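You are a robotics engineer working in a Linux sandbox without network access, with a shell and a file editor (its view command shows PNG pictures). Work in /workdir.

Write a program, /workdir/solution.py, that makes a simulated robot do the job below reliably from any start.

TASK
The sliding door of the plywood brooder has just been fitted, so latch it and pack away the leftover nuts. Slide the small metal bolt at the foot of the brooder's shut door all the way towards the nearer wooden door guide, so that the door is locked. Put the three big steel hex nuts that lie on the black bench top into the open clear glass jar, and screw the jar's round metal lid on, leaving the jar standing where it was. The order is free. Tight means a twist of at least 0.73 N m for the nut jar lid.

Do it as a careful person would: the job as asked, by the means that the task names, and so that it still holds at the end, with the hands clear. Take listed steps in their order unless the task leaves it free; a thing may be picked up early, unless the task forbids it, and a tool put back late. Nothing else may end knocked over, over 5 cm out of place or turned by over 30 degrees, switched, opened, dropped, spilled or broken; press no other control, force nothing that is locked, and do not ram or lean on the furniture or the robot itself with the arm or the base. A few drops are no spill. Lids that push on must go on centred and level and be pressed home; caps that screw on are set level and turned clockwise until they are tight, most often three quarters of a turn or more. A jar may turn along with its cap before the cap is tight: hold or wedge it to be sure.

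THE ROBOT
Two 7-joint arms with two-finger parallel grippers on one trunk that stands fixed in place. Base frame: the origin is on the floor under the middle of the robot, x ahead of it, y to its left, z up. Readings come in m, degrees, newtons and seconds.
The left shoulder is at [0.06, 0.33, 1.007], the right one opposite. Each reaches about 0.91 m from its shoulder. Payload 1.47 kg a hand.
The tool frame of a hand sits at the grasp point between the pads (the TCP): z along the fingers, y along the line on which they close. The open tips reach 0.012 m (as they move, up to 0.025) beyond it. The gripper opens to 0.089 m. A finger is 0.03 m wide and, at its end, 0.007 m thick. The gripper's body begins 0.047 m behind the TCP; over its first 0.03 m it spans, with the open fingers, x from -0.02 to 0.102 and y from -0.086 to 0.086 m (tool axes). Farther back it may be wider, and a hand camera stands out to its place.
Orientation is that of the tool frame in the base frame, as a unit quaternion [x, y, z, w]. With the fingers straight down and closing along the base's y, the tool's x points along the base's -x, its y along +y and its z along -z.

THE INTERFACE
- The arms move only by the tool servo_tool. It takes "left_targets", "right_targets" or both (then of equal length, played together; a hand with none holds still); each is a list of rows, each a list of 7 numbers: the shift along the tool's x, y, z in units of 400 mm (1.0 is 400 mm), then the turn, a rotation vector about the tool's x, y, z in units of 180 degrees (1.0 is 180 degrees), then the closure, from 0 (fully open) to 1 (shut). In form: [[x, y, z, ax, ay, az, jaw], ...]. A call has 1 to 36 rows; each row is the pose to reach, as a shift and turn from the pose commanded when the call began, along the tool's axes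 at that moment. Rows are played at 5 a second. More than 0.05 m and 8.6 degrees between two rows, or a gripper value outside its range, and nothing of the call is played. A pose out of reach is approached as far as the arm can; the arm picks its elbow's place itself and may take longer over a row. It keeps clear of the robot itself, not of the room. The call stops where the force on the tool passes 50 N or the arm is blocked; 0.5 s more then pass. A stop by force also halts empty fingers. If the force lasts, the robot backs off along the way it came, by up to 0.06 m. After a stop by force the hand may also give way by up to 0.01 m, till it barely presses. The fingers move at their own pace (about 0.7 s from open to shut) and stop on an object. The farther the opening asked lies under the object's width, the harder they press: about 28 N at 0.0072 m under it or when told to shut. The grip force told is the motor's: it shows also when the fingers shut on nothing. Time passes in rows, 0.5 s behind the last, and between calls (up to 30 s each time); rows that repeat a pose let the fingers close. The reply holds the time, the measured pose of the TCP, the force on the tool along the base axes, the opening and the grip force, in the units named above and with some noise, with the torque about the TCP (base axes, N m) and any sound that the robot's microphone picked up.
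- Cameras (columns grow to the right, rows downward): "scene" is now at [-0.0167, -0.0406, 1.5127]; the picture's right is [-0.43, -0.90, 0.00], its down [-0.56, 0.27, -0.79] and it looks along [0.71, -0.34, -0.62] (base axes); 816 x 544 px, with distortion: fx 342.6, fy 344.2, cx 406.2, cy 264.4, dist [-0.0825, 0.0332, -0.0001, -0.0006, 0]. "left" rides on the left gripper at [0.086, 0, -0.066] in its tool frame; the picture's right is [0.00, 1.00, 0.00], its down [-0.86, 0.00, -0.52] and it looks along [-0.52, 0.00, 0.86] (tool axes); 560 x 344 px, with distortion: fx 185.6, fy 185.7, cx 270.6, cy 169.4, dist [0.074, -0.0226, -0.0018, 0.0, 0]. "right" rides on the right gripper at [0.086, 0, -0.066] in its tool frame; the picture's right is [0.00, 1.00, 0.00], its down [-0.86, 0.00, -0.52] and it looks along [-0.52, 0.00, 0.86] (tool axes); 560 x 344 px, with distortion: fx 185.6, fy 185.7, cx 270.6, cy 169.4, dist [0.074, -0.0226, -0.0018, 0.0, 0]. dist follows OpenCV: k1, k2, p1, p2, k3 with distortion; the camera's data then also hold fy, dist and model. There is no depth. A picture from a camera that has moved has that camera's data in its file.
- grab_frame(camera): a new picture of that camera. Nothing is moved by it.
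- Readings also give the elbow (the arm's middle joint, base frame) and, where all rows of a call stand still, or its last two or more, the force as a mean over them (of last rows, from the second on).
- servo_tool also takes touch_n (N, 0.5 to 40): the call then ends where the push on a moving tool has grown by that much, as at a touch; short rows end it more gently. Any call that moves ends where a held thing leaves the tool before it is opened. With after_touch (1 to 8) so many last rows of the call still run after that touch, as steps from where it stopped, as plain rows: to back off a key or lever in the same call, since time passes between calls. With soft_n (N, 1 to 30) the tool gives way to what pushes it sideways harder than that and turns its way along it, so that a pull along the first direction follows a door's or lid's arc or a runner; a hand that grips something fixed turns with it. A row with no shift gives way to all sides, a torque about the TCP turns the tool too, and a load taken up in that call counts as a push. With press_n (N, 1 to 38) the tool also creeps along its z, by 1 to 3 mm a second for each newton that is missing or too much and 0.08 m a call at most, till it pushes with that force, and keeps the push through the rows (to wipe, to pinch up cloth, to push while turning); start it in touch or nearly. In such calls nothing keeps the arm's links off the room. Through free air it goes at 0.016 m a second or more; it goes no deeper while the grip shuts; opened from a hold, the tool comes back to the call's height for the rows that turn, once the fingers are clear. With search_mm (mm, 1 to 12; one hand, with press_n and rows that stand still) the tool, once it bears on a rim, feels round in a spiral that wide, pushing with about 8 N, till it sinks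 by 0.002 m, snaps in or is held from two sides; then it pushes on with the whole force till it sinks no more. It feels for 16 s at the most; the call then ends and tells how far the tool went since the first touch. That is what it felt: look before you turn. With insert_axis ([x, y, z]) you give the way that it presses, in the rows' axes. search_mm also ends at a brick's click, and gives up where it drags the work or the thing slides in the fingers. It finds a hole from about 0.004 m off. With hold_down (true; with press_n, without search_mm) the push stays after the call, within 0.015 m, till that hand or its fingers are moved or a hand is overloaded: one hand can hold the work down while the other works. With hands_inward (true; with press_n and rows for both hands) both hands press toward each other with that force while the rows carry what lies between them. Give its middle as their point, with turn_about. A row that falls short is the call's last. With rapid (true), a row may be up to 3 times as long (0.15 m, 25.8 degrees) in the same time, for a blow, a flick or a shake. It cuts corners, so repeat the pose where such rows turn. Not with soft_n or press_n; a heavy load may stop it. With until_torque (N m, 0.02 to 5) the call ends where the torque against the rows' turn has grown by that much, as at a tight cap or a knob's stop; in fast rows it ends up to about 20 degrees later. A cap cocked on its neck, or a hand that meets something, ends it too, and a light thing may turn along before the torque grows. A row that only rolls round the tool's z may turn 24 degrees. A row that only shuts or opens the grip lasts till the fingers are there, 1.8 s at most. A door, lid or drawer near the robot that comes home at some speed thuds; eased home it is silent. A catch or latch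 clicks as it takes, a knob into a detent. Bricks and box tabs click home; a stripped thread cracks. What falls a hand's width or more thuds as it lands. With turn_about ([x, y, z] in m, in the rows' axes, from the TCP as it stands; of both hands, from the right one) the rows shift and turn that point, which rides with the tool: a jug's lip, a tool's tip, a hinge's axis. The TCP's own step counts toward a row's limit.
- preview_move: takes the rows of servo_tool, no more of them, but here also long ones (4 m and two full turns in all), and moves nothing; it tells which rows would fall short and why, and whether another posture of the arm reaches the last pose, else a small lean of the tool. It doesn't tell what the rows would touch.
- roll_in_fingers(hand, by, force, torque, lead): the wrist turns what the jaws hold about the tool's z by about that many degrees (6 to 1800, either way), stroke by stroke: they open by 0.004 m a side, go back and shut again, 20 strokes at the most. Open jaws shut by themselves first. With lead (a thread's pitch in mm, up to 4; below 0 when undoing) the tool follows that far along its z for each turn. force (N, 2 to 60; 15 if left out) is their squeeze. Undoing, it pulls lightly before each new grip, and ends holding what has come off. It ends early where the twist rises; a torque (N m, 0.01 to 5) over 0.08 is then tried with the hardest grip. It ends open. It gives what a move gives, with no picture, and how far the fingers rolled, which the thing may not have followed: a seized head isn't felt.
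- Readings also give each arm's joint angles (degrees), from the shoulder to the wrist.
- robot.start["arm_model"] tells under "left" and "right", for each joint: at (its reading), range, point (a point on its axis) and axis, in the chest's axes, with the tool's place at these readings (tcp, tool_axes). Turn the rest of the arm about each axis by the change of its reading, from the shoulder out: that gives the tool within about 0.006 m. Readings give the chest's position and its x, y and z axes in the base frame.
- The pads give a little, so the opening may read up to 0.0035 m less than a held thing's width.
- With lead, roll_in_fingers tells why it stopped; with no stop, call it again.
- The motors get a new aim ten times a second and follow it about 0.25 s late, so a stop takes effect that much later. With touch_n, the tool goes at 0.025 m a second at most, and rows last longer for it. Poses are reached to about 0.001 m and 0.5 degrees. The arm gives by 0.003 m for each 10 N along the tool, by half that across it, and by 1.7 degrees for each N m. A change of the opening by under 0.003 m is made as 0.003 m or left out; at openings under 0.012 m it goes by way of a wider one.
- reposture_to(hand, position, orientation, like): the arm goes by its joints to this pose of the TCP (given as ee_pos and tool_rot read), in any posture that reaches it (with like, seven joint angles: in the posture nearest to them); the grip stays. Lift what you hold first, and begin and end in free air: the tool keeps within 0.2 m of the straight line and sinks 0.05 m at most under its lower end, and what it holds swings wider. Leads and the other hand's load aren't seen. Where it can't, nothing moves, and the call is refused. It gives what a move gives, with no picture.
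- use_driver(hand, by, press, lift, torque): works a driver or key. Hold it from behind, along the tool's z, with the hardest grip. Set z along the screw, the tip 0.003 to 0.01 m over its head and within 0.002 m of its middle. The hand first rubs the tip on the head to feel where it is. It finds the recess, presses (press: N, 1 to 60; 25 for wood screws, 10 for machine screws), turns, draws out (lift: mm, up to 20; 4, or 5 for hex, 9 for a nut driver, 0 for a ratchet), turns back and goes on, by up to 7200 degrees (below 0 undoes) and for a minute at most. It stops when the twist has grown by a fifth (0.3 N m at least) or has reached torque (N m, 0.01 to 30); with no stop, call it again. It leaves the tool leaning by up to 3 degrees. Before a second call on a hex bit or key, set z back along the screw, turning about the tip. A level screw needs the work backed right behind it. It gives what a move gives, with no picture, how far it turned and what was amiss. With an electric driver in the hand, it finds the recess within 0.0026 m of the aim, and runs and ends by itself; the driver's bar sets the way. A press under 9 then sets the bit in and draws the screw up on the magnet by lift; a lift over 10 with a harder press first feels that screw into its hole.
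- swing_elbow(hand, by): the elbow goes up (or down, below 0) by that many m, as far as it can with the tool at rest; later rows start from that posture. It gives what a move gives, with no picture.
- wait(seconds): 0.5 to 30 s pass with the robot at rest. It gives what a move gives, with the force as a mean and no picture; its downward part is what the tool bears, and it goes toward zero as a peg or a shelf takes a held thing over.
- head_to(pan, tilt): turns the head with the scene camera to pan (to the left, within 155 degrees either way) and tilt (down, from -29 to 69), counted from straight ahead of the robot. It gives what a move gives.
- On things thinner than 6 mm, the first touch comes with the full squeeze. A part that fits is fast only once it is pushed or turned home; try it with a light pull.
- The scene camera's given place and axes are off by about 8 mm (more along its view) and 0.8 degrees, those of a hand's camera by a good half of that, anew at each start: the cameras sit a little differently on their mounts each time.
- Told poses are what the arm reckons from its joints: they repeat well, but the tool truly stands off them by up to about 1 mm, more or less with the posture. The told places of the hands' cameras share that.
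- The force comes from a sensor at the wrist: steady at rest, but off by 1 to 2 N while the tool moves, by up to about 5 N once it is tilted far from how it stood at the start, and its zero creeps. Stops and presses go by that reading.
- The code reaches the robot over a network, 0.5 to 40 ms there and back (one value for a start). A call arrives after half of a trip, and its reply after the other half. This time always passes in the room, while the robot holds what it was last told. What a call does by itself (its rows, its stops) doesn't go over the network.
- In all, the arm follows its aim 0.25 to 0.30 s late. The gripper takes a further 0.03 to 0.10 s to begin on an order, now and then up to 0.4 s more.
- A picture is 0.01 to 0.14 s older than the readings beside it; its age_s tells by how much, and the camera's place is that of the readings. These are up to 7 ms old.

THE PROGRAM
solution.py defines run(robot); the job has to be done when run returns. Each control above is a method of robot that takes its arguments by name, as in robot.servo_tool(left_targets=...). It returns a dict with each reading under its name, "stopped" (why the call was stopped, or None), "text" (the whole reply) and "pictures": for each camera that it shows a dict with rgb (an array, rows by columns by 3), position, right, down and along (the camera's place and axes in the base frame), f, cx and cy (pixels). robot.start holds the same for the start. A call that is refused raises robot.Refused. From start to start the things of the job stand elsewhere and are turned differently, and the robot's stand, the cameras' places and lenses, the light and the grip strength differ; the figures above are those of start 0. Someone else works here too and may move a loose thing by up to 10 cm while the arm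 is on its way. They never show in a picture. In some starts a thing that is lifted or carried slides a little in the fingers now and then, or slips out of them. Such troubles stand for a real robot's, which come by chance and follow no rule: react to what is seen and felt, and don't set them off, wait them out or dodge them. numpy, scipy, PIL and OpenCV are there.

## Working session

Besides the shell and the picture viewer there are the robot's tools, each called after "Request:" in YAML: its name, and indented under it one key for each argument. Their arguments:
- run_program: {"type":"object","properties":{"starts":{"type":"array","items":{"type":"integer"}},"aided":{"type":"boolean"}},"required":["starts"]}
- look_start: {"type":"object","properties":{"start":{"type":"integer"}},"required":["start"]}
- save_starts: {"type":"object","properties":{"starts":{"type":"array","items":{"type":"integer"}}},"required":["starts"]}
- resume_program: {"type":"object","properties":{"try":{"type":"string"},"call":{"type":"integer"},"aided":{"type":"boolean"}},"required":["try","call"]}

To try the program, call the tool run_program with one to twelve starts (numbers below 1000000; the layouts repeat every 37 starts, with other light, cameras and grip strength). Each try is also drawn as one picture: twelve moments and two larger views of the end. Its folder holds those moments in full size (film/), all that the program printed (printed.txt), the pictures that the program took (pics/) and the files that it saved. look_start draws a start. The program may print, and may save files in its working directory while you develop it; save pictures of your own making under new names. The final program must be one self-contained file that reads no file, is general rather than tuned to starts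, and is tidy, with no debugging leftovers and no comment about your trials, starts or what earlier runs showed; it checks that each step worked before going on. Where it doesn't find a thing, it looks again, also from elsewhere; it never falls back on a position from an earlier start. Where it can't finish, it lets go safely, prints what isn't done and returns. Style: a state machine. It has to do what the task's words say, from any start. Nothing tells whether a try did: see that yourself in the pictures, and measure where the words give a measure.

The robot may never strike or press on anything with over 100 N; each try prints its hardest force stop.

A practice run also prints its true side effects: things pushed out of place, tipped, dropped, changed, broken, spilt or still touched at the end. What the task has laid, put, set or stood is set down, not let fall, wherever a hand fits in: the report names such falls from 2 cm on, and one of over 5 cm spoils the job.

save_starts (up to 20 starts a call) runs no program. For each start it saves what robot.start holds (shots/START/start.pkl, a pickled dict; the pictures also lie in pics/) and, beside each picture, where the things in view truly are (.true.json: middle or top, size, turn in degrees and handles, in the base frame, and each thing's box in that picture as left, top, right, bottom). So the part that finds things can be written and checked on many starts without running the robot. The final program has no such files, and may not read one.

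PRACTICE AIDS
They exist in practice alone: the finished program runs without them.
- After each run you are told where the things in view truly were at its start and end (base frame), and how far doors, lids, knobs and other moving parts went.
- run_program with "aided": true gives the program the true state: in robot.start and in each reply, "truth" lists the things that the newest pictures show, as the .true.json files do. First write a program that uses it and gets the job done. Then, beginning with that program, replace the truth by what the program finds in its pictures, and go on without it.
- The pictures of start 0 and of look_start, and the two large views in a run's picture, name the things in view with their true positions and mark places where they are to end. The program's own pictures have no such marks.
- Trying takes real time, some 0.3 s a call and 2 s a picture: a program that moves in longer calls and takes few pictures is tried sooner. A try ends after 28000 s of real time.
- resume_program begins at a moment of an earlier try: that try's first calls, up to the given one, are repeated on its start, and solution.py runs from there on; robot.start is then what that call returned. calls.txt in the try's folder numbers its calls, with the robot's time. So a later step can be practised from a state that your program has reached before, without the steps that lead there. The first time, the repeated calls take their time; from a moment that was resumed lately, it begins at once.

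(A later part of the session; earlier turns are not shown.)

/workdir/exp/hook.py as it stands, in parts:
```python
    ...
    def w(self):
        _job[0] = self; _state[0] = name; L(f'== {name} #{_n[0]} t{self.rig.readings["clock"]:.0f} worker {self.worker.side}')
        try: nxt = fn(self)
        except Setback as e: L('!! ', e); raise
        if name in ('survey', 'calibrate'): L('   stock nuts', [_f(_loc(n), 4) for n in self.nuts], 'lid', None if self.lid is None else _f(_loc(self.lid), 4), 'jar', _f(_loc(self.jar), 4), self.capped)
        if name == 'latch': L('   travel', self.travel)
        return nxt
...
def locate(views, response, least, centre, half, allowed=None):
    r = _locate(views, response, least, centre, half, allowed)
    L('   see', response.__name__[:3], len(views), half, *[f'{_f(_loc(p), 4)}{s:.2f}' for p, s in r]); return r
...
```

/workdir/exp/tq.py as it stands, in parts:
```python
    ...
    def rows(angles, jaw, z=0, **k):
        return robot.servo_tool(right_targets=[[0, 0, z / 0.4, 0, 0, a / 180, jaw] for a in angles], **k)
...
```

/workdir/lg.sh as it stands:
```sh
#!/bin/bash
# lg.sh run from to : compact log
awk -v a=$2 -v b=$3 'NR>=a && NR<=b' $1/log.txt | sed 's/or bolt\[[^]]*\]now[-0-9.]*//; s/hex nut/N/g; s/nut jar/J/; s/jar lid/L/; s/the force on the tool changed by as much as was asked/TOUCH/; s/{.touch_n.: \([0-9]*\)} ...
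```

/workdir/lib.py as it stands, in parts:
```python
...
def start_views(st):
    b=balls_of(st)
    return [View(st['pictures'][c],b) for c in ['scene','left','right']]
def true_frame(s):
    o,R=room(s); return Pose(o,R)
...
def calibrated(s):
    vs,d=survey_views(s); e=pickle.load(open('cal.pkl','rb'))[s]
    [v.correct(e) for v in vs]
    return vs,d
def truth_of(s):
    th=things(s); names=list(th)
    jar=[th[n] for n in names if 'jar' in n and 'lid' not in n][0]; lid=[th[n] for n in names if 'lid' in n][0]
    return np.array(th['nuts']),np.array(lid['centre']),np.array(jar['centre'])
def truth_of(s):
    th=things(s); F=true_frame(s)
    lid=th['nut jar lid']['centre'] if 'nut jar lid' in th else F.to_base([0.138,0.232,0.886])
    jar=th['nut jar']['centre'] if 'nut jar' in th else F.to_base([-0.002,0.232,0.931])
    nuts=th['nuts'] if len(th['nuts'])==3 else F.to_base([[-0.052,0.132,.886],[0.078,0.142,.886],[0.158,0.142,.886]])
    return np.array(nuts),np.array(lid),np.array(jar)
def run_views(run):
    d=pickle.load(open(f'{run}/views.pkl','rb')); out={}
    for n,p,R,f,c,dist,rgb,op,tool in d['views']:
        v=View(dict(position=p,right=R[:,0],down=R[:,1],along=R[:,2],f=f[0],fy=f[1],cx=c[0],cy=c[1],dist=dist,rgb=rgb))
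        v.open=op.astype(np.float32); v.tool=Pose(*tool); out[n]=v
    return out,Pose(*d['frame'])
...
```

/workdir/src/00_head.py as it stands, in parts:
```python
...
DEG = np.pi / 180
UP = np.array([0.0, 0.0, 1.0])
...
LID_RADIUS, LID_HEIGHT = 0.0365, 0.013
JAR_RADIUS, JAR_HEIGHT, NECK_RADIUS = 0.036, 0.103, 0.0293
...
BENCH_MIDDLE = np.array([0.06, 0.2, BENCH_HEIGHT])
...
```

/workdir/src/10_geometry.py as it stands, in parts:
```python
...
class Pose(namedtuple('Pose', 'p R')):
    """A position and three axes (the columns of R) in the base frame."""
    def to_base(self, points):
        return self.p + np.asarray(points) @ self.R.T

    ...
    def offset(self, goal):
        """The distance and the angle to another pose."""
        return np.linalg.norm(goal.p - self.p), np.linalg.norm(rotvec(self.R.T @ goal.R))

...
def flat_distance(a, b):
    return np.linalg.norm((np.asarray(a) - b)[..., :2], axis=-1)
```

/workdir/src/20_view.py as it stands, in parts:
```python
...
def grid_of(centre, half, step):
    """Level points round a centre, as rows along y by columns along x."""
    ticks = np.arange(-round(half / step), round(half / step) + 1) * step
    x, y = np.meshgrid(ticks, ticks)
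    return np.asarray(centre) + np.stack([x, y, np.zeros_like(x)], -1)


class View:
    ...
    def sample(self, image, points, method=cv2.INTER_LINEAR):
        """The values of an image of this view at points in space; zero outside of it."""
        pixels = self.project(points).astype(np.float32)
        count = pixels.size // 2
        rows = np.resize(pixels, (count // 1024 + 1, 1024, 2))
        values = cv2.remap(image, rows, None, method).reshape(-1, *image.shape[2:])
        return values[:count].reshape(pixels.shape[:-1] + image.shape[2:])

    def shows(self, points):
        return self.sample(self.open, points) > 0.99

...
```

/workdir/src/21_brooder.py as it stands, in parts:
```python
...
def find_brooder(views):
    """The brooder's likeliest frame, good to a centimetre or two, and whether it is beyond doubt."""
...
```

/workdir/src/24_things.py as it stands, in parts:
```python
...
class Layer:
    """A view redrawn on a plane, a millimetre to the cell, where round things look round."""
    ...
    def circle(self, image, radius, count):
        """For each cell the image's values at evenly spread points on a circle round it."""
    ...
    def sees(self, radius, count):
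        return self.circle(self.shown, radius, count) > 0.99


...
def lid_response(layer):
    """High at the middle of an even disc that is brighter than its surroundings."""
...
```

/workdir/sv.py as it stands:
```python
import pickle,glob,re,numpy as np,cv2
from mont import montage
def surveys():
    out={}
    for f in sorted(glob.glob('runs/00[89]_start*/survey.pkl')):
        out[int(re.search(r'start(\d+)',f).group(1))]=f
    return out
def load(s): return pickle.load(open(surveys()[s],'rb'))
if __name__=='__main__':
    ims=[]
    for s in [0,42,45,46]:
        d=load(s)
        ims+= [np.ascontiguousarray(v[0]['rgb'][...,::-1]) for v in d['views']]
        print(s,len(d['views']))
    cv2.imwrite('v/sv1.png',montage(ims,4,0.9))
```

```bash
cd /workdir && for s in 103 105 106 107; do echo "--- $s"; for n in $(grep -n '!!  the .* held thing' runs/020_start$s/log.txt | cut -d: -f1); do ./lg.sh runs/020_start$s $((n-9)) $((n-1)) 150 | grep -v "see rim"; grep -A30 -n . runs/020_start$s/log.txt | sed -n "$n,$((n+30))p" | grep pic | head -1 | sed 's/hex nut/N/g; s/0\.\([0-9]\)/.\1/g' | cut -c1-160; done; done; ./lg.sh runs/020_start108 1 40 130
```

```text
--- 103
   plan cost 1.25 route 0 az 286 lean -12
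  #40 t89 l n6  [.0765 .1407 1.0566] F [.3 -.1 .2] Tz -.01 o.0468 g0  
  #41 pic left  N[.077 .142 .886] J[-.004 .231 .931]y-135 N[.157 .143 .886] N[-.003 .231 .890] L[.137 .233 .886]y-135
   see nut 1 .012 [.0771 .1423 .8930].86
  #42 t91 l n3  [.0770 .1420 1.0107] F [.1 .0 .0] Tz -.01 o.0472 g0  
  #43 t97 l n27 tn5 [.0773 .1414 .9094] F [.2 .2 .1] Tz -.01 o.0468 g0  
  #44 t98 l n4  [.0777 .1418 .9100] F [.7 -.6 1.3] Tz -.02 o.0308 g24  
  #45 t100 l n9  [.0766 .1421 1.0393] F [.1 -.2 -.1] Tz .00 o.0181 g0 stopped in row 8 (left hand): the held thing left the tool; the comman 
88:  #51 pic left or bolt[-.022 -.001 .916]now-.0 N[.079 .143 .886] nut jar[-.004 .231 .931]y-135 N[.157 .143 .886] N[-.003 .231 .890] jar lid[.137 .233 .886]y-
--- 105
  #29 t66 repos l n0  [-.0523 .1324 1.0582] F [-.4 .4 .4] Tz .00 o.0472 g0  
  #30 t67 l n2  [-.0515 .1317 1.0578] F [-.1 .1 .0] Tz .01 o.0472 g0  
  #31 pic left  N[.078 .143 .886] J[-.002 .233 .931]y-135 N[.158 .142 .886] N[-.051 .133 .886] L[.138 .233 .886]y-135
   see nut 1 .012 [-.0519 .1324 .8930].88
  #32 t68 l n3  [-.0523 .1323 1.0091] F [.1 -.1 .0] Tz .00 o.0472 g0  
  #33 t74 l n26 tn5 [-.0514 .1321 .9099] F [.3 .1 .0] Tz .00 o.0472 g0  
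  #34 t76 l n4  [-.0513 .1320 .9103] F [.0 .1 1.0] Tz .00 o.0307 g28  
  #35 t78 l n9  [-.0509 .1326 1.0015] F [-.1 .1 -.4] Tz .01 o.0184 g0 stopped in row 6 (left hand): the held thing left the tool; the comman 
70:  #41 pic left or bolt[-.022 .001 .916]now-.0 N[.078 .143 .886] nut jar[-.002 .233 .931]y-135 N[.158 .142 .886] N[-.052 .134 .886] jar lid[.138 .233 .886]y-1
   plan cost 1.57 route 0 az 300 lean -24
  #63 t130 l n8  [.1590 .1414 1.0600] F [.2 .1 .1] Tz -.02 o.0467 g0  
  #64 pic left  N[.078 .143 .886] J[-.002 .233 .931]y-135 N[.158 .142 .886] N[-.004 .235 .890] L[.138 .233 .886]y-135
   see nut 1 .012 [.1586 .1424 .8930].83
  #65 t132 l n3  [.1575 .1425 1.0111] F [.1 .1 .4] Tz -.01 o.0467 g0  
  #66 t138 l n26 tn5 [.1594 .1413 .9113] F [-.2 -.1 .5] Tz .00 o.0467 g0  
  #67 t140 l n4  [.1594 .1413 .9112] F [-.1 -.3 .3] Tz .01 o.0301 g28  
  #68 t141 l n9  [.1590 .1421 .9813] F [.0 .3 .6] Tz -.02 o.0176 g0 stopped in row 4 (left hand): the held thing left the tool; the comman 
128:  #74 pic left or bolt[-.022 .001 .916]now-.0 N[.078 .143 .886] nut jar[-.002 .233 .931]y-135 N[.155 .141 .886] N[-.004 .235 .890] jar lid[.138 .233 .886]y-
   plan cost 2.72 route 0 az 240 lean -24
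  #80 t166 l n6  [.0779 .1422 1.0592] F [-.1 -.2 .0] Tz .01 o.0467 g0  
  #81 pic left  N[.078 .143 .886] J[-.002 .233 .931]y-135 N[.155 .141 .886] N[-.004 .235 .890] L[.138 .233 .886]y-135
   see nut 1 .012 [.0786 .1423 .8930].85
  #82 t168 l n3  [.0786 .1432 1.0112] F [.1 .3 .4] Tz .01 o.0467 g0  
  #83 t173 l n26 tn5 [.0790 .1421 .9114] F [.0 .3 .6] Tz .02 o.0467 g0  
  #84 t175 l n4  [.0791 .1420 .9115] F [.0 .1 .8] Tz .03 o.0301 g28  
  #85 t177 l n9  [.0791 .1421 1.0146] F [.2 .2 .2] Tz .01 o.0179 g0 stopped in row 6 (left hand): the held thing left the tool; the comman 
164:  #93 pic left or bolt[-.022 .001 .916]now-.0 N[.078 .146 .886] nut jar[-.002 .233 .931]y-135 N[.155 .141 .886] N[-.004 .235 .890] jar lid[.138 .233 .886]y-
--- 106
   plan cost .91 route 0 az 315 lean -12
  #44 t98 r n6  [.0780 .1424 1.0570] F [.4 -.2 .3] Tz -.01 o.0468 g0  
  #45 pic right  N[.077 .142 .886] J[-.003 .232 .931]y-135 N[-.004 .235 .890] N[-.053 .132 .886] L[.137 .232 .886]y-135
   see nut 1 .012 [.0776 .1419 .8930].85
  #46 t100 r n3  [.0776 .1417 1.0105] F [.3 .1 .3] Tz -.02 o.0468 g0  
  #47 t105 r n27 tn5 [.0780 .1418 .9092] F [-.3 -.6 .2] Tz .02 o.0468 g0  
  #48 t107 r n4  [.0781 .1419 .9094] F [-.2 -.6 .5] Tz .02 o.0309 g27  
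  #49 t109 r n9  [.0788 .1416 1.0566] F [-.1 -.1 -.2] Tz .00 o.0176 g0 stopped in row 9 (right hand): the held thing left the tool; the comma thud
91:  #54 pic right or bolt[-.022 .000 .916]now.0 N[.069 .137 .886] nut jar[-.003 .232 .931]y-135 N[-.004 .235 .890] N[-.053 .132 .886] jar lid[.137 .232 .886]y-
--- 107
   plan cost .66 route 0 az 15 lean 0
  #28 t62 r n12  [-.0523 .1320 1.0547] F [-.1 -.1 .3] Tz .01 o.0473 g0  
  #29 pic right  N[.079 .143 .886] J[-.001 .232 .931]y-135 N[.159 .142 .886] N[-.051 .133 .886] L[.139 .232 .886]y-135
   see nut 1 .012 [-.0520 .1323 .8930].87
  #30 t64 r n3  [-.0518 .1327 1.0067] F [-.1 -.1 .2] Tz .01 o.0473 g0  
  #31 t69 r n26 tn5 [-.0516 .1322 .9079] F [-.1 .1 .1] Tz .00 o.0473 g0  
  #32 t71 r n4  [-.0517 .1323 .9080] F [-.2 .4 .2] Tz .00 o.0308 g28  
  #33 t72 r n9  [-.0515 .1324 .9832] F [.0 .1 .5] Tz .00 o.0184 g0 stopped in row 5 (right hand): the held thing left the tool; the comma 
68:  #39 pic right or bolt[-.021 .001 .916]now.0 N[.079 .143 .886] nut jar[-.001 .232 .931]y-135 N[.159 .142 .886] N[-.059 .146 .886] jar lid[.139 .232 .886]y-1
== search #0 t0 worker left
!!  the brooder is not clearly seen
== look_round #0 t0 worker left
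  #1 t3 l n7  [.3172 -.0337 1.2943] F [.0 .1 .0] Tz .00 o.0888 g0  
  #2 t4 r n3  [.1518 -.6082 1.3299] F [-.1 -.1 -.1] Tz -.01 o.0888 g0  
  #3 t6 r n9  [.3801 -.5359 1.3300] F [.1 .2 -.1] Tz .01 o.0888 g0  
  #4 t8 head_ r n0  [.3796 -.5360 1.3301] F [.0 .3 .0] Tz .01 o.0888 g0  
  #5 pic scene  N[.410 -.598 .886] J[.330 -.508 .931]y180 N[.490 -.598 .886] N[.280 -.608 .886]
  #6 pic left  N[.410 -.598 .886] J[.330 -.508 .931]y180 N[.490 -.598 .886] N[.280 -.608 .886]
  #7 pic right  N[.410 -.598 .886] J[.330 -.508 .931]y180 N[.490 -.598 .886] N[.280 -.608 .886]
== search #7 t8 worker left
!!  the brooder is not clearly seen
== look_round #7 t8 worker left
  #8 t10 l n3  [.3170 -.0337 1.2939] F [.2 .2 .1] Tz -.01 o.0888 g0  
  #9 t11 r n2  [.3796 -.5361 1.3301] F [.2 .2 -.2] Tz .01 o.0888 g0  
  #10 t13 r n5  [.3705 -.4345 1.3296] F [.3 .3 .1] Tz -.01 o.0888 g0  
  #11 t14 head_ r n0  [.3705 -.4349 1.3295] F [.3 .4 -.2] Tz -.02 o.0888 g0  
  #12 pic scene  N[.410 -.598 .886] J[.330 -.508 .931]y180 N[.490 -.598 .886] N[.280 -.608 .886]
  #13 pic left  N[.410 -.598 .886] J[.330 -.508 .931]y180 N[.490 -.598 .886] N[.280 -.608 .886]
  #14 pic right  N[.410 -.598 .886] J[.330 -.508 .931]y180 N[.490 -.598 .886] N[.280 -.608 .886]
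== search #14 t14 worker left
!!  the brooder is not clearly seen
== look_round #14 t14 worker left
  #15 t17 l n3  [.3166 -.0328 1.2942] F [.2 .0 .0] Tz .00 o.0888 g0  
  #16 t18 r n2  [.3705 -.4349 1.3304] F [.2 .2 -.1] Tz -.01 o.0888 g0  
  #17 t20 r n8  [.1795 -.4399 1.3295] F [.4 .0 -.8] Tz -.02 o.0888 g0  
  #18 t22 head_ r n0  [.1796 -.4399 1.3297] F [.2 .1 -.9] Tz -.02 o.0888 g0  
  #19 pic scene  N[.410 -.598 .886] J[.330 -.508 .931]y180 N[.490 -.598 .886] N[.280 -.608 .886]
  #20 pic left  N[.410 -.598 .886] J[.330 -.508 .931]y180 N[.490 -.598 .886] N[.280 -.608 .886]
  #21 pic right  N[.410 -.598 .886] J[.330 -.508 .931]y180 N[.490 -.598 .886] N[.280 -.608 .886]
== search #21 t22 worker left
== make_room #21 t22 worker right
   plan cost 1.28 route 0 az 180 lean 0
  #22 t28 l n17  [-.1858 1.1414 1.1997] F [.3 .0 -.1] Tz -.01 o.0888 g0  
== calibrate #22 t28 worker right
   plan cost 1.56 route 2 az 90 lean 20
  #23 t30 repos r n0  [-.1542 .2142 1.2874] F [.2 .3 -.4] Tz -.02 o.0888 g0  
  #24 t32 repos r n0  [-.1091 .1455 1.2228] F [-.0 .1 -.6] Tz -.01 o.0888 g0  
  #25 t34 repos r n0  [-.0336 .1146 1.1498] F [.1 .4 -1.4] Tz -.01 o.0888 g0  
  #26 t36 repos r n0  [.0401 .0768 1.1080] F [.5 .4 -1.9] Tz -.04 o.0888 g0  
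```

Request:
save_starts:
  starts: [1004,1005,1008,1034,1014,1041,1042,1045,1071,1051,1078,1079,1082,1108,1088,1019,1012,1022,1026,1030]

```text
shots/1004: start.pkl, pics/000_scene.true.json, pics/000_right.true.json, pics/000_left.true.json
shots/1005: start.pkl, pics/000_scene.true.json, pics/000_right.true.json, pics/000_left.true.json
shots/1008: start.pkl, pics/000_scene.true.json, pics/000_right.true.json, pics/000_left.true.json
shots/1034: start.pkl, pics/000_scene.true.json, pics/000_right.true.json, pics/000_left.true.json
shots/1014: start.pkl, pics/000_scene.true.json, pics/000_right.true.json, pics/000_left.true.json
shots/1041: start.pkl, pics/000_scene.true.json, pics/000_right.true.json, pics/000_left.true.json
shots/1042: start.pkl, pics/000_scene.true.json, pics/000_right.true.json, pics/000_left.true.json
shots/1045: start.pkl, pics/000_scene.true.json, pics/000_right.true.json, pics/000_left.true.json
shots/1071: start.pkl, pics/000_scene.true.json, pics/000_right.true.json, pics/000_left.true.json
shots/1051: start.pkl, pics/000_scene.true.json, pics/000_right.true.json, pics/000_left.true.json
shots/1078: start.pkl, pics/000_scene.true.json, pics/000_right.true.json, pics/000_left.true.json
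shots/1079: start.pkl, pics/000_scene.true.json, pics/000_right.true.json, pics/000_left.true.json
shots/1082: start.pkl, pics/000_scene.true.json, pics/000_right.true.json, pics/000_left.true.json
shots/1108: start.pkl, pics/000_scene.true.json, pics/000_right.true.json, pics/000_left.true.json
shots/1088: start.pkl, pics/000_scene.true.json, pics/000_right.true.json, pics/000_left.true.json
shots/1019: start.pkl, pics/000_scene.true.json, pics/000_right.true.json, pics/000_left.true.json
shots/1012: start.pkl, pics/000_scene.true.json, pics/000_right.true.json, pics/000_left.true.json
shots/1022: start.pkl, pics/000_scene.true.json, pics/000_right.true.json, pics/000_left.true.json
shots/1026: start.pkl, pics/000_scene.true.json, pics/000_right.true.json, pics/000_left.true.json
shots/1030: start.pkl, pics/000_scene.true.json, pics/000_right.true.json, pics/000_left.true.json
```

```bash
cd /workdir && cat > moved.py <<'EOF'
import sys,pickle,glob,numpy as np
for run in sys.argv[1:]:
    d=pickle.load(open(run+'/views.pkl','rb')); last={}
    if not d.get('truths') or d['frame'] is None: continue
    p,R=d['frame']; out=[]
    prev=None
    for n,(state,truth,o) in d['truths'].items():
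        if not truth: continue
        cur={}
        for t in truth:
            if 'nut' in t['name']: cur.setdefault(t['name'],[]).append((np.array(t['centre'])-p)@R)
        for name,L in cur.items():
            for c in L:
                if c[2]<0.888 or name=='nut jar':
                    old=last.get(name,[])
                    if old and min(np.linalg.norm(c[:2]-o[:2]) for o in old)>0.006 and len(old)>=(3 if 'hex' in name else 1): out.append(f'#{n} {state} {name[-7:]} -> {np.round(c,3)}')
                    if not old or min(np.linalg.norm(c[:2]-o[:2]) for o in old)>0.006: last.setdefault(name,[]).append(c)
    print(run,*out,sep=' | ')
EOF
python3 moved.py runs/020_*; python3 -c "
print([s%37 for s in [1004, 1005, 1008, 1034, 1014, 1041, 1042, 1045, 1071, 1051, 1078, 1079, 1082, 1108, 1088, 1019, 1012, 1022, 1026, 1030]])"; cat t11.py
```

```text
runs/020_start101
runs/020_start102
runs/020_start103
runs/020_start104
runs/020_start105
runs/020_start106 | #54 survey hex nut -> [0.069 0.137 0.886]
runs/020_start107 | #39 survey hex nut -> [-0.059  0.146  0.886]
runs/020_start108
runs/020_start109
runs/020_start110
runs/020_start111
runs/020_start112
[5, 6, 9, 35, 15, 5, 6, 9, 35, 15, 5, 6, 9, 35, 15, 20, 13, 23, 27, 31]
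from lib import *
import sys,time
from multiprocessing import Pool
np.set_printoptions(linewidth=200,suppress=True,precision=1)
def err(F,G):
    c=np.array([.1,.1,.88]); return flat_distance(F.to_base(c),G.to_base(c))*1000, F.offset(G)[1]/DEG
def one(a):
    s,kind=a
    cv2.setNumThreads(1)
    st=load_start(s) if kind=='s' else sv.load(s)['start']
    F=true_frame(s); vs=start_views(st); t=time.time()
    found=find_brooder(vs); t=time.time()-t
    good=[i for i,f in enumerate(found) if err(F,f[2])[0]<45 and err(F,f[2])[1]<10]
    far=[f for f in found if err(F,f[2])[0]>90 or err(F,f[2])[1]>25]
    b=max(far,key=lambda f:f[0])
    if not good: return f'{s} NONE'
    f=found[good[0]]
    return f'{s:3d} rank {good[0]} corner {np.array(err(F,f[2]))} score {f[0]:.1f} {np.array([h for h,_ in f[1]])} errs {np.array([err(F,g) for h,g in f[1] if h>3]).ravel()} | false {b[0]:.1f} {np.array([h for h,_ in b[1]])} {t:.1f}s'
if __name__=='__main__':
    with Pool(os.cpu_count()) as p: print('\n'.join(p.map(one,[(s,'s') for s in range(37)]+[(s,'v') for s in sv.surveys() if s>36])))
```

Request:
save_starts:
  starts: [1003,1040,1077,1114,1007,1044,1081,1118,1033,1070,1107,1144,1013,1050,1087,1018,1011,1021,1025,108]

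```text
shots/1003: start.pkl, pics/000_scene.true.json, pics/000_right.true.json, pics/000_left.true.json
shots/1040: start.pkl, pics/000_scene.true.json, pics/000_right.true.json, pics/000_left.true.json
shots/1077: start.pkl, pics/000_scene.true.json, pics/000_right.true.json, pics/000_left.true.json
shots/1114: start.pkl, pics/000_scene.true.json, pics/000_right.true.json, pics/000_left.true.json
shots/1007: start.pkl, pics/000_scene.true.json, pics/000_right.true.json, pics/000_left.true.json
shots/1044: start.pkl, pics/000_scene.true.json, pics/000_right.true.json, pics/000_left.true.json
shots/1081: start.pkl, pics/000_scene.true.json, pics/000_right.true.json, pics/000_left.true.json
shots/1118: start.pkl, pics/000_scene.true.json, pics/000_right.true.json, pics/000_left.true.json
shots/1033: start.pkl, pics/000_scene.true.json, pics/000_right.true.json, pics/000_left.true.json
shots/1070: start.pkl, pics/000_scene.true.json, pics/000_right.true.json, pics/000_left.true.json
shots/1107: start.pkl, pics/000_scene.true.json, pics/000_right.true.json, pics/000_left.true.json
shots/1144: start.pkl, pics/000_scene.true.json, pics/000_right.true.json, pics/000_left.true.json
shots/1013: start.pkl, pics/000_scene.true.json, pics/000_right.true.json, pics/000_left.true.json
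shots/1050: start.pkl, pics/000_scene.true.json, pics/000_right.true.json, pics/000_left.true.json
shots/1087: start.pkl, pics/000_scene.true.json, pics/000_right.true.json, pics/000_left.true.json
shots/1018: start.pkl, pics/000_scene.true.json, pics/000_right.true.json, pics/000_left.true.json
shots/1011: start.pkl, pics/000_scene.true.json, pics/000_right.true.json, pics/000_left.true.json
shots/1021: start.pkl, pics/000_scene.true.json, pics/000_right.true.json, pics/000_left.true.json
shots/1025: start.pkl, pics/000_scene.true.json, pics/000_right.true.json, pics/000_left.true.json
shots/108: start.pkl, pics/000_scene.true.json, pics/000_right.true.json, pics/000_left.true.json
```

```bash
cd /workdir && cat > t16.py <<'EOF'
from lib import *
import sys,time
from multiprocessing import Pool
np.set_printoptions(linewidth=200,suppress=True,precision=1)
def err(F,G):
    c=np.array([.1,.1,.88]); return flat_distance(F.to_base(c),G.to_base(c))*1000, F.offset(G)[1]/DEG
def one(s):
    cv2.setNumThreads(1)
    st=pickle.load(open(f'shots/{s}/start.pkl','rb'))
    F=true_frame(s); vs=start_views(st)
    G,sure=find_brooder(vs)
    e=err(F,G)
    return s,sure,e
if __name__=='__main__':
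    ss=sorted(int(x) for x in os.listdir('shots'))
    with Pool(2) as p: R=p.map(one,ss)
    print(len(R),'max err of sure',np.max([e for s,k,e in R if k],axis=0))
    for s,k,e in R:
        if not k or e[0]>20 or e[1]>4: print(s,s%37,k,np.array(e))
EOF
time python3 t16.py
```

```text
77 max err of sure [21.6  1.2]
5 5 False [10.8  0. ]
22 22 False [14.1  1. ]
108 34 False [4.6 1. ]
1003 4 False [33.3  0. ]
1004 5 False [2.2 0. ]
1013 14 False [1.4 0. ]
1025 26 False [5.2 0. ]
1040 4 False [33.3  0. ]
1041 5 False [7.1 0. ]
1045 9 False [19.7  0. ]
1050 14 True [21.6  0.9]
1070 34 False [29.7  0. ]
1077 4 False [33.3  0. ]
1078 5 False [14.3  5. ]
1081 8 False [3. 0.]
1087 14 False [8.6 0. ]
1118 8 False [2.8 0. ]
1144 34 False [18.2  5. ]
real	0m40.227s
user	1m14.110s
sys	0m2.167s
```

```bash
cd /workdir && ls runs/020_start108/pics | head -24 | tr '\n' ' '; python3 - <<'EOF'
import cv2,glob,numpy as np
fs=sorted(glob.glob('/workdir/runs/020_start108/pics/*.png'))[:12]
sc=[cv2.resize(cv2.imread(f),(516,344)) for f in fs if 'scene' in f]
ri=[cv2.imread(f) for f in fs if 'right' in f]
cv2.imwrite('/workdir/v/a16.png',np.vstack([np.hstack([a,b]) for a,b in list(zip(sc,ri))[:4]]))
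EOF
```

```text
000_left.json 000_left.png 000_right.json 000_right.png 000_scene.json 000_scene.png 006_scene.json 006_scene.png 007_left.json 007_left.png 008_right.json 008_right.png 014_scene.json 014_scene.png 015_left.json 015_left.png 016_right.json 016_right.png 022_scene.json 022_scene.png 023_left.json 023_left.png 024_right.json 024_right.png 
```

View /workdir/v/a16.png

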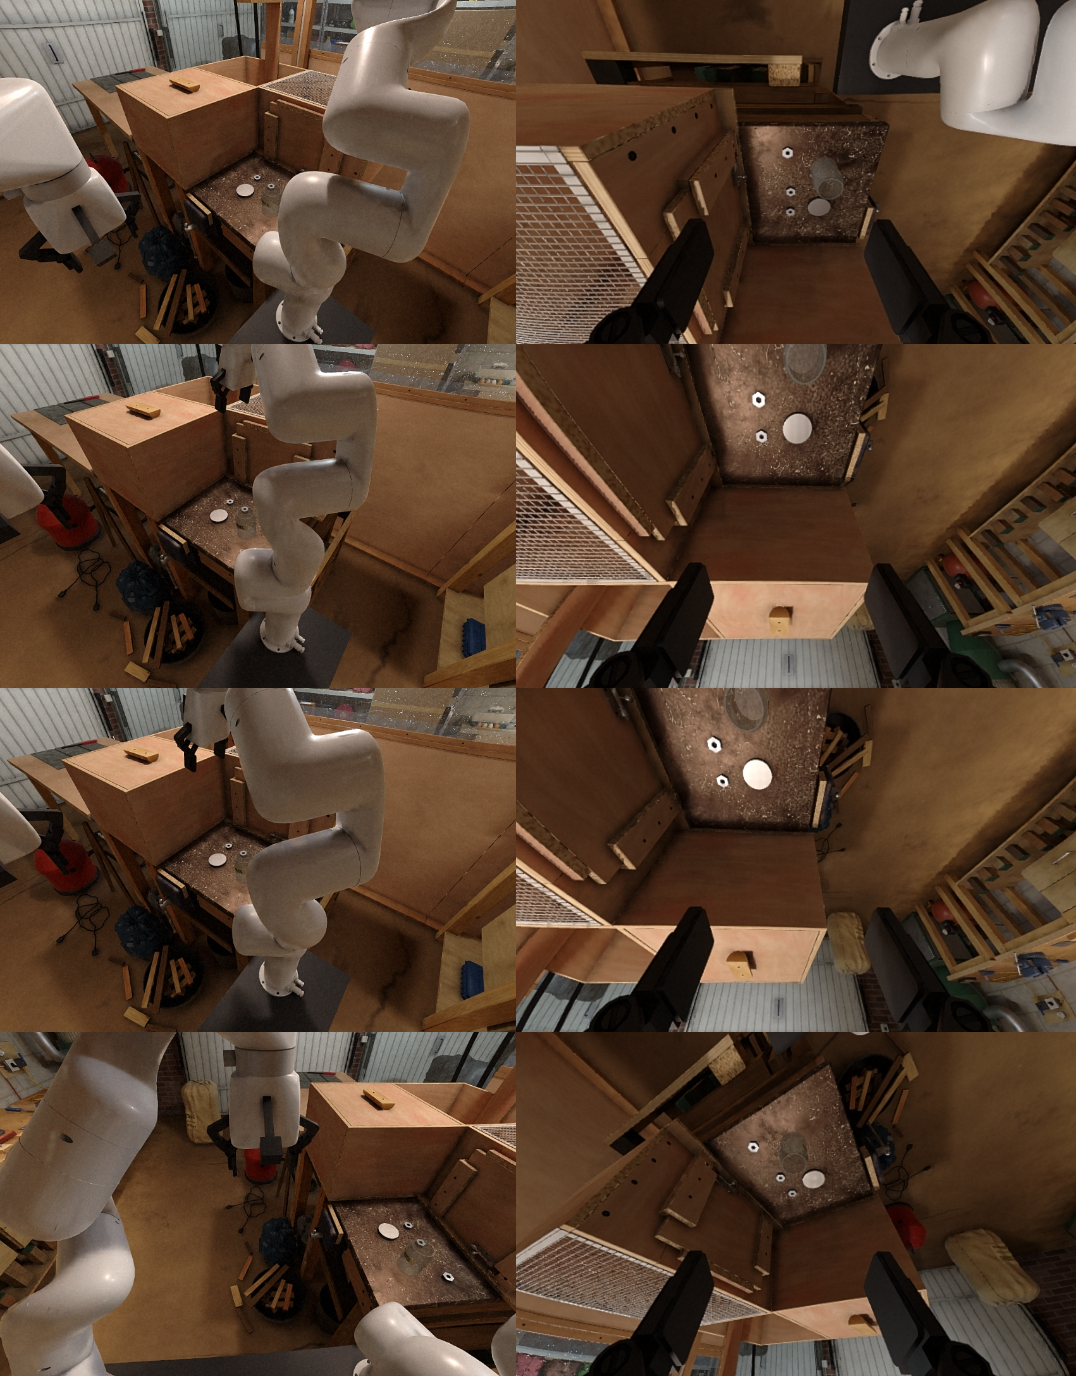

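```bash
cd /workdir && cat > ds.py <<'EOF'
from lib import *
def labelled(run):
    """[(n,state,view,{'lid':top,'jar':top,'nuts':[(top,tilt)]})], frame; truth carried forward"""
    V,F=run_views(run); T=pickle.load(open(run+'/views.pkl','rb'))['truths']; out=[]; last={}
    for n,v in V.items():
        state,truth,o=T[n]
        cur=dict(last); nuts=[]
        for t in truth or []:
            c=np.array(t['centre'])
            if t['name']=='nut jar lid': cur['lid']=c+0.0065*UP
            elif t['name']=='nut jar': cur['jar']=np.append(c[:2],0.983)
            elif 'hex' in t['name']: nuts.append((c+0.0065*UP,t.get('tilt',0)))
        cur['nuts']=nuts; last=cur; out.append((n,state,v,cur))
    return out,F
EOF
cat > t17.py <<'EOF'
from ds import *
import sys
from multiprocessing import Pool
def one(run):
    cv2.setNumThreads(1)
    D,F=labelled(run); rows=[]
    for n,state,v,t in D:
        if 'lid' not in t or state not in ('survey','calibrate','fetch_lid','hold_jar'): continue
        top=t['lid']; 
        mid=np.append(F.to_base(BENCH_MIDDLE)[:2],top[2])
        sc,seen=lid_response(Layer(v,Pose(mid,np.eye(3)),0.25)); sc=np.where(seen,sc,0)
        d=flat_distance(grid_of(mid,0.25,0.001),top)
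        if seen[d<0.002].all(): rows.append((run[-3:],n,state,top[2]>0.95,sc[d<0.004].max(),sc[d>0.02].max()))
    return rows
if __name__=='__main__':
    with Pool(2) as p: R=sum(p.map(one,sorted(glob.glob('runs/020_*'))),[])
    for st in ('calibrate','survey','fetch_lid','hold_jar'):
        for cap in (False,True):
            a=np.array([r[4:] for r in R if r[2]==st and r[3]==cap])
            if len(a): print(st,cap,len(a),'true pct',np.round(np.percentile(a[:,0],[0,5,25,50]),2),'false',np.round(np.percentile(a[:,1],[50,95,100]),2))
    print([(r[0],r[1],round(float(r[4]),2)) for r in sorted(R,key=lambda r:r[4])[:20]])
EOF
time python3 t17.py; grep -h "see lid 3" runs/020_*/log.txt | awk '{print $NF}' | grep -o '\][0-9.]*$' | tr -d ']' | sort -n | head -12 | tr '\n' ' '; echo; grep -h "see rim [13]" runs/020_*/log.txt | grep -o '\][0-9.]*' | tr -d ']' | sort -n | head -22 | tr '\n' ' '; echo;  grep -h "see nut [13]" runs/020_*/log.txt | grep -o '\][0-9.]*' | tr -d ']' | sort -n | head -22 | tr '\n' ' '; grep -c "see rim 1 0.15$" runs/020_*/log.txt
```

```text
calibrate False 36 true pct [-0.28 -0.24  0.35  0.63] false [0.2  0.3  0.31]
survey False 54 true pct [0.69 0.78 0.85 0.87] false [0.2  0.31 0.38]
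survey True 72 true pct [0.18 0.59 0.73 0.79] false [0.23 0.43 0.5 ]
fetch_lid False 12 true pct [0.79 0.79 0.82 0.85] false [0.25 0.33 0.34]
hold_jar True 36 true pct [0.68 0.69 0.83 0.88] false [0.19 0.52 0.6 ]
[('111', 7, -0.28), ('105', 11, -0.28), ('111', 9, -0.23), ('105', 13, -0.12), ('110', 7, 0.04), ('111', 5, 0.05), ('102', 5, 0.08), ('106', 110, 0.18), ('110', 5, 0.2), ('105', 9, 0.31), ('101', 5, 0.37), ('109', 5, 0.38), ('109', 7, 0.45), ('112', 137, 0.46), ('102', 7, 0.47), ('108', 30, 0.51), ('112', 87, 0.51), ('103', 172, 0.56), ('103', 11, 0.57), ('107', 5, 0.57)]
0.57 0.58 0.69 0.69 0.70 0.71 0.72 0.72 0.73 0.75 0.75 0.76 
0.48 0.50 0.56 0.59 0.61 0.61 0.63 0.64 0.64 0.65 0.66 0.66 0.67 0.67 0.68 0.69 0.70 0.71 0.71 0.72 0.72 0.72 
0.30 0.31 0.33 0.39 0.43 0.47 0.49 0.51 0.53 0.58 0.61 0.72 0.75 0.80 0.83 0.83 0.83 0.84 0.84 0.84 0.85 0.85 runs/020_start101/log.txt:0
runs/020_start102/log.txt:0
runs/020_start103/log.txt:0
runs/020_start104/log.txt:0
runs/020_start105/log.txt:0
runs/020_start106/log.txt:0
runs/020_start107/log.txt:0
runs/020_start108/log.txt:0
runs/020_start109/log.txt:0
runs/020_start110/log.txt:0
runs/020_start111/log.txt:0
runs/020_start112/log.txt:0
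real	0m12.802s
user	0m21.412s
sys	0m3.693s
```

```bash
cd /workdir && python3 - <<'EOF'
import glob,re
for f in sorted(glob.glob('runs/020_*/log.txt')):
    st=None;pic=None
    for l in open(f):
        if l.startswith('=='): st=l.split()[1]
        if ' pic ' in l: pic=l.split()[0]
        m=re.match(r'   see (\w+) (\d) ([\d.]+)(.*)',l)
        if m:
            for p,s in re.findall(r'(\[[^]]*\])([\d.]+)',m[4]):
                if float(s)<0.65: print(f[14:17],st,pic,m[1],m[2],m[3],p,s)
EOF
```

```text
102 survey #65 nut 3 0.3 [0.0014 0.2195 0.8930] 0.33
103 survey #58 nut 3 0.3 [-0.0036 0.2318 0.8930] 0.47
103 drop_nut #80 rim 1 0.15 [-0.0047 0.2327 0.9830] 0.48
103 survey #93 rim 3 0.3 [-0.0042 0.2309 0.9830] 0.50
103 survey #93 nut 3 0.3 [0.0122 0.2327 0.8930] 0.53
103 survey #174 lid 3 0.3 [-0.0018 0.2331 0.9900] 0.58
105 survey #78 nut 3 0.3 [-0.0038 0.2351 0.8930] 0.43
105 survey #101 nut 3 0.3 [-0.0036 0.2349 0.8930] 0.61
105 survey #133 rim 3 0.3 [-0.0011 0.2315 0.9830] 0.61
105 survey #133 nut 3 0.3 [0.0123 0.2222 0.8930] 0.31
106 survey #58 nut 3 0.3 [-0.0043 0.2356 0.8930] 0.39
106 fetch_nut #61 rim 1 0.3 [-0.0029 0.2317 0.9830] 0.59
106 fetch_nut #74 rim 1 0.3 [-0.0031 0.2312 0.9830] 0.63
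106 survey #90 rim 3 0.3 [-0.0024 0.2315 0.9830] 0.64
107 survey #88 nut 3 0.3 [-0.0077 0.2157 0.8930] 0.58
108 survey #116 nut 3 0.3 [0.0123 0.2196 0.8930] 0.30
109 survey #65 rim 3 0.3 [-0.0019 0.2319 0.9830] 0.64
111 survey #71 rim 3 0.3 [-0.0020 0.2325 0.9830] 0.61
111 survey #71 nut 3 0.3 [-0.0183 0.2311 0.8930] 0.51
111 survey #71 nut 3 0.3 [0.0114 0.2216 0.8930] 0.49
112 survey #68 rim 3 0.3 [-0.0011 0.2314 0.9830] 0.56
112 survey #139 lid 3 0.3 [0.0010 0.2338 0.9900] 0.57
```

```bash
cd /workdir && cat > t18.py <<'EOF'
from ds import *
ims=[]
for run,ks in (('103',(80,89,91,93,170,172,174)),('112',(64,66,68,135,137,139)),('106',(61,110)),):
    D,F=labelled('runs/020_start'+run)
    for n,state,v,t in D:
        if n in ks:
            cap=t['lid'][2]>0.95 and state=='survey'
            top=t['lid'] if cap else t['jar']
            pts=grid_of(top,0.06,0.0005)
            im=bgr(v.sample(v.rgb,pts,cv2.INTER_CUBIC)*1.3); m=v.shows(pts)
            e=cv2.morphologyEx(m.astype(np.uint8),cv2.MORPH_GRADIENT,np.ones((2,2)))>0; im[e]=(0,255,0)
            r=locate([v],lid_response if cap else rim_response,0.01,top,0.005)
            cv2.putText(im,f'{run} {n} {r[0][1] if r else 0:.2f}',(3,14),0,0.5,(0,255,255),1); ims.append(im)
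while len(ims)%5: ims.append(ims[0]*0)
cv2.imwrite('v/a18.png',np.vstack([np.hstack(ims[i:i+5]) for i in range(0,len(ims),5)]))
EOF
python3 t18.py
```

```text
(no output)
```

View /workdir/v/a18.png

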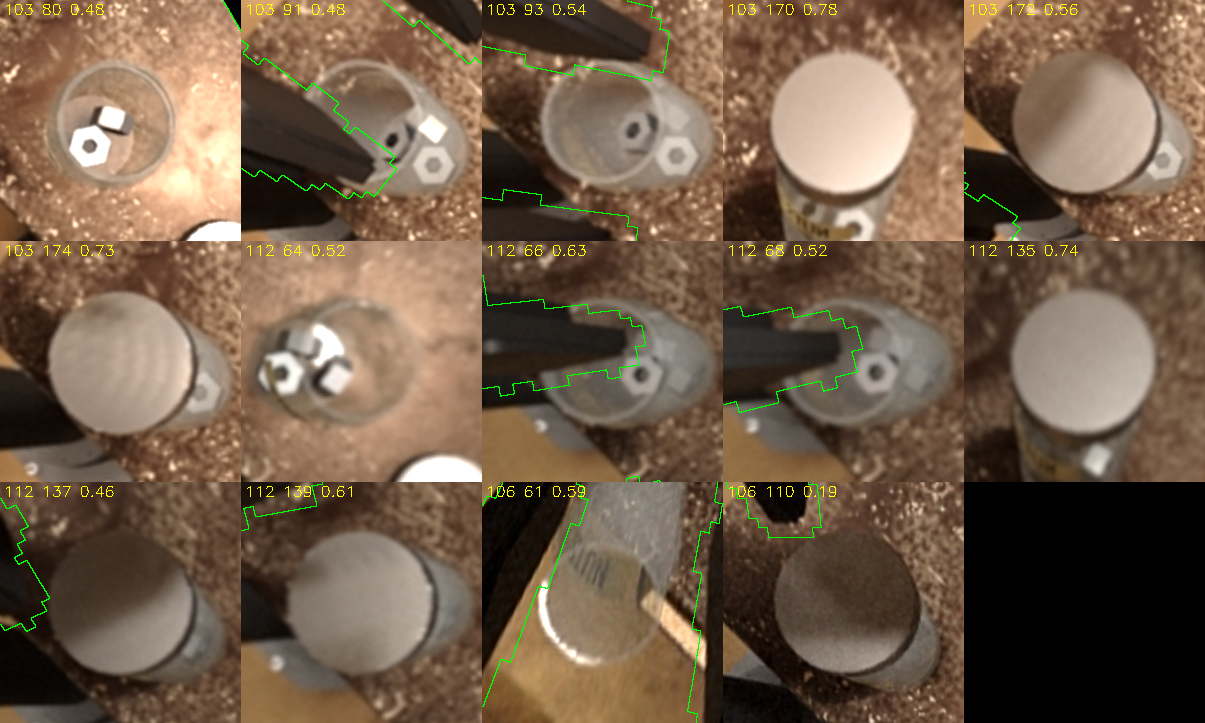

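```bash
cd /workdir && cat > t19.py <<'EOF'
from ds import *
import sys
from multiprocessing import Pool
def lid2(layer,k=1.5,sc=0.25):
    seen = layer.sees(LID_RADIUS + 0.003, 32)
    blue = layer.colour[..., 2]
    out, ins, deep = (layer.circle(blue, LID_RADIUS + d, 32) for d in (0.002, -0.0025, -0.007))
    edge = np.tanh((np.abs(ins - out) - k * np.abs(ins - deep)) / sc)
    count = seen.sum(0)
    return (edge * seen).sum(0) / np.maximum(count, 20), count >= 16
def lid3(layer): return lid2(layer,2.5,0.25)
def lid4(layer): return lid2(layer,2.5,0.4)
def lid5(layer): return lid2(layer,4,0.3)
FN=[lid_response,lid2,lid3,lid4,lid5]
def ev(v,top,F):
    mid=np.append(F.to_base(BENCH_MIDDLE)[:2],top[2]); pts=grid_of(mid,0.25,0.001)
    L=Layer(v,Pose(mid,np.eye(3)),0.25); d=flat_distance(pts,top)
    wrong=np.append(mid[:2],0.893 if top[2]>0.95 else 0.99); L2=Layer(v,Pose(wrong,np.eye(3)),0.25)
    out=[]
    for fn in FN:
        sc,seen=fn(L); sc=np.where(seen,sc,0)
        if not L.sees(LID_RADIUS+0.003,24)[:,d<0.002].mean()>0.8: return None
        s2,seen2=fn(L2); pk=sc[d<0.005].max(); w=np.maximum(sc-0.65*pk,0)*(d<0.007)
        e=flat_distance(np.tensordot(w,pts,2)/max(w.sum(),1e-9),top)
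        out.append((pk,sc[d>0.02].max(),np.where(seen2,s2,0).max(),e*1000))
    return out
def one(run):
    cv2.setNumThreads(1); rows=[]
    if isinstance(run,int):
        vs,d=calibrated(run); F=true_frame(run); top=truth_of(run)[1]+0.0065*UP
        for v in vs[:4]:
            r=ev(v,top,F)
            if r: rows.append((run,0,False,r))
        return rows
    D,F=labelled(run)
    for n,state,v,t in D:
        if 'lid' not in t or state not in ('survey','fetch_lid','hold_jar'): continue
        r=ev(v,t['lid'],F)
        if r: rows.append((run[-3:],n,t['lid'][2]>0.95,r))
    return rows
if __name__=='__main__':
    with Pool(2) as p: R=sum(p.map(one,sorted(glob.glob('runs/020_*'))+list(pickle.load(open('cal.pkl','rb')))),[])
    np.set_printoptions(precision=2,suppress=True)
    for cap in (False,True):
        a=np.array([r[3] for r in R if r[2]==cap]); print('capped',cap,len(a))
        for i,fn in enumerate(FN): print(' ',fn.__name__[:5],'true',np.percentile(a[:,i,0],[0,2,10,50]),'false',np.percentile(a[:,i,1],[50,95,100]),'wrongheight',np.percentile(a[:,i,2],[50,95,100]),'err',np.percentile(a[:,i,3],[50,95]))
EOF
time python3 t19.py
```

```text
capped False 111
  lid_r true [0.65 0.72 0.79 0.86] false [0.2  0.32 0.38] wrongheight [0.25 0.44 0.59] err [0.78 1.66]
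  lid2 true [0.93 0.95 0.98 0.99] false [0.44 0.56 0.68] wrongheight [0.45 0.61 0.69] err [0.79 1.77]
  lid3 true [0.8  0.9  0.94 0.98] false [0.3  0.47 0.52] wrongheight [0.34 0.51 0.6 ] err [0.78 1.71]
  lid4 true [0.66 0.8  0.85 0.94] false [0.27 0.43 0.49] wrongheight [0.31 0.47 0.59] err [0.78 1.74]
  lid5 true [0.32 0.65 0.74 0.92] false [0.18 0.33 0.42] wrongheight [0.21 0.41 0.53] err [0.86 1.79]
capped True 108
  lid_r true [0.18 0.52 0.66 0.83] false [0.22 0.44 0.6 ] wrongheight [0.23 0.3  0.37] err [0.78 1.92]
  lid2 true [0.77 0.78 0.82 0.98] false [0.45 0.59 0.66] wrongheight [0.42 0.52 0.63] err [0.93 2.19]
  lid3 true [0.61 0.66 0.74 0.96] false [0.34 0.5  0.55] wrongheight [0.32 0.46 0.53] err [0.92 2.14]
  lid4 true [0.56 0.58 0.68 0.9 ] false [0.32 0.44 0.51] wrongheight [0.3  0.42 0.52] err [0.92 2.2 ]
  lid5 true [0.34 0.41 0.64 0.86] false [0.21 0.37 0.47] wrongheight [0.25 0.35 0.4 ] err [0.86 2.28]
real	2m12.084s
user	3m32.636s
sys	0m44.568s
```

```bash
cd /workdir && cat > t20.py <<'EOF'
from ds import *
import sys
from multiprocessing import Pool
def rings(layer,img): return [layer.circle(img, NECK_RADIUS + d, 60) for d in (-0.0037,0,0.0037)]
def smooth(a,n): return ndimage.uniform_filter1d(a,n,axis=0,mode='wrap')
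def variants(layer):
    seen = layer.sees(NECK_RADIUS + 0.004, 60) & layer.sees(NECK_RADIUS - 0.004, 60); count=seen.sum(0)
    fin=lambda r:(r*seen).sum(0)/np.maximum(count,36)
    out=[]
    B=rings(layer,layer.colour[...,2]); R=rings(layer,layer.colour[...,0])
    for w,n,sc in ((0.8,1,0.045),(0.8,3,0.045),(0.8,5,0.03),(0.9,3,0.03),(1.0,3,0.025),(0.9,1,0.03)):
        a,m,b=(smooth(x-w*y,n) for x,y in zip(B,R))
        out.append(fin(np.tanh((m-np.maximum(a,b))/sc)))
    a,m,b=(smooth(x-0.8*y,3) for x,y in zip(B,R)); r1=np.tanh((m-np.maximum(a,b))/0.045)
    a,m,b=(smooth(y,3) for y in R); r2=np.tanh((np.minimum(a,b)-m)/0.08)
    out.append(fin(np.where(r2>0.3,np.maximum(r1,r2),r1)))
    return [np.where(count>=20,o,0) for o in out],count
def ev(v,top,F):
    mid=np.append((F.to_base(BENCH_MIDDLE)[:2]+top[:2])/2,top[2]); pts=grid_of(mid,0.13,0.001)
    L=Layer(v,Pose(mid,np.eye(3)),0.13); d=flat_distance(pts,top)
    outs,count=variants(L)
    if count[d<0.002].mean()<40: return None
    res=[]
    for sc in outs:
        pk=sc[d<0.004].max(); w=np.maximum(sc-0.65*pk,0)*(d<0.006)
        res.append((pk,sc[d>0.012].max(),1000*flat_distance(np.tensordot(w,pts,2)/max(w.sum(),1e-9),top)))
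    return res
def one(run):
    cv2.setNumThreads(1); rows=[]
    if isinstance(run,int):
        vs,d=calibrated(run); F=true_frame(run); top=np.append(truth_of(run)[2][:2],0.983)
        for v in vs[:4]:
            r=ev(v,top,F)
            if r: rows.append((run,0,'first',r))
        return rows
    D,F=labelled(run)
    for n,state,v,t in D:
        if 'jar' not in t or state not in ('survey','drop_nut','seat_lid') or (state=='survey' and t.get('lid',[0,0,0])[2]>0.95): continue
        r=ev(v,t['jar'],F)
        if r: rows.append((run[-3:],n,'survey' if state=='survey' else 'sight',r))
    return rows
if __name__=='__main__':
    with Pool(2) as p: R=sum(p.map(one,sorted(glob.glob('runs/020_*'))+list(pickle.load(open('cal.pkl','rb')))),[])
    np.set_printoptions(precision=2,suppress=True)
    for kind in ('first','survey','sight'):
        a=np.array([r[3] for r in R if r[2]==kind]); print(kind,len(a))
        for i in range(a.shape[1]): print(' ',i,'true',np.percentile(a[:,i,0],[0,3,10,50]),'false',np.percentile(a[:,i,1],[50,95,100]),'gap',np.percentile(a[:,i,0]-a[:,i,1],[0,5,50]),'err',np.percentile(a[:,i,2],[50,95]))
EOF
time python3 t20.py
```

```text
first 45
  0 true [0.57 0.6  0.71 0.82] false [0.15 0.25 0.39] gap [0.41 0.48 0.66] err [0.95 1.99]
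  1 true [0.59 0.62 0.73 0.83] false [0.28 0.43 0.47] gap [0.32 0.35 0.54] err [0.96 2.  ]
  2 true [0.64 0.74 0.8  0.9 ] false [0.42 0.6  0.67] gap [0.21 0.29 0.46] err [0.95 2.02]
  3 true [0.57 0.67 0.74 0.86] false [0.31 0.45 0.51] gap [0.3  0.35 0.54] err [0.99 2.04]
  4 true [0.52 0.61 0.7  0.84] false [0.3  0.45 0.51] gap [0.26 0.32 0.52] err [1.01 2.19]
  5 true [0.55 0.65 0.73 0.85] false [0.16 0.27 0.44] gap [0.38 0.5  0.67] err [0.97 2.03]
  6 true [0.59 0.62 0.73 0.83] false [0.45 0.56 0.67] gap [0.13 0.2  0.39] err [1.   2.02]
survey 47
  0 true [0.49 0.51 0.52 0.69] false [0.19 0.33 0.33] gap [0.25 0.33 0.49] err [1.13 1.73]
  1 true [0.48 0.51 0.56 0.74] false [0.31 0.48 0.53] gap [0.13 0.17 0.44] err [1.17 1.76]
  2 true [0.53 0.56 0.63 0.82] false [0.48 0.67 0.74] gap [0.03 0.07 0.32] err [1.04 1.8 ]
  3 true [0.52 0.56 0.61 0.75] false [0.34 0.52 0.56] gap [0.12 0.15 0.43] err [0.93 1.89]
  4 true [0.48 0.52 0.56 0.7 ] false [0.37 0.54 0.57] gap [0.08 0.1  0.34] err [0.95 2.02]
  5 true [0.51 0.53 0.58 0.69] false [0.21 0.34 0.35] gap [0.27 0.32 0.49] err [0.93 1.85]
  6 true [0.48 0.51 0.59 0.75] false [0.49 0.61 0.7 ] gap [-0.08 -0.03  0.27] err [1.16 1.75]
sight 48
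  0 true [0.46 0.69 0.79 0.97] false [0.19 0.28 0.34] gap [0.22 0.52 0.77] err [0.76 1.7 ]
  1 true [0.45 0.68 0.79 0.98] false [0.31 0.44 0.49] gap [0.06 0.38 0.64] err [0.77 1.69]
  2 true [0.49 0.66 0.81 1.  ] false [0.45 0.61 0.65] gap [-0.07  0.24  0.52] err [0.77 1.66]
  3 true [0.49 0.69 0.81 0.99] false [0.34 0.46 0.5 ] gap [0.06 0.39 0.63] err [0.77 1.69]
  4 true [0.53 0.69 0.81 0.99] false [0.32 0.48 0.53] gap [0.09 0.39 0.63] err [0.77 1.64]
  5 true [0.48 0.7  0.82 0.99] false [0.21 0.29 0.36] gap [0.2  0.52 0.77] err [0.76 1.69]
  6 true [0.52 0.68 0.8  0.98] false [0.47 0.63 0.64] gap [0.01 0.18 0.47] err [0.76 1.69]
real	0m59.389s
user	1m40.236s
sys	0m8.602s
```

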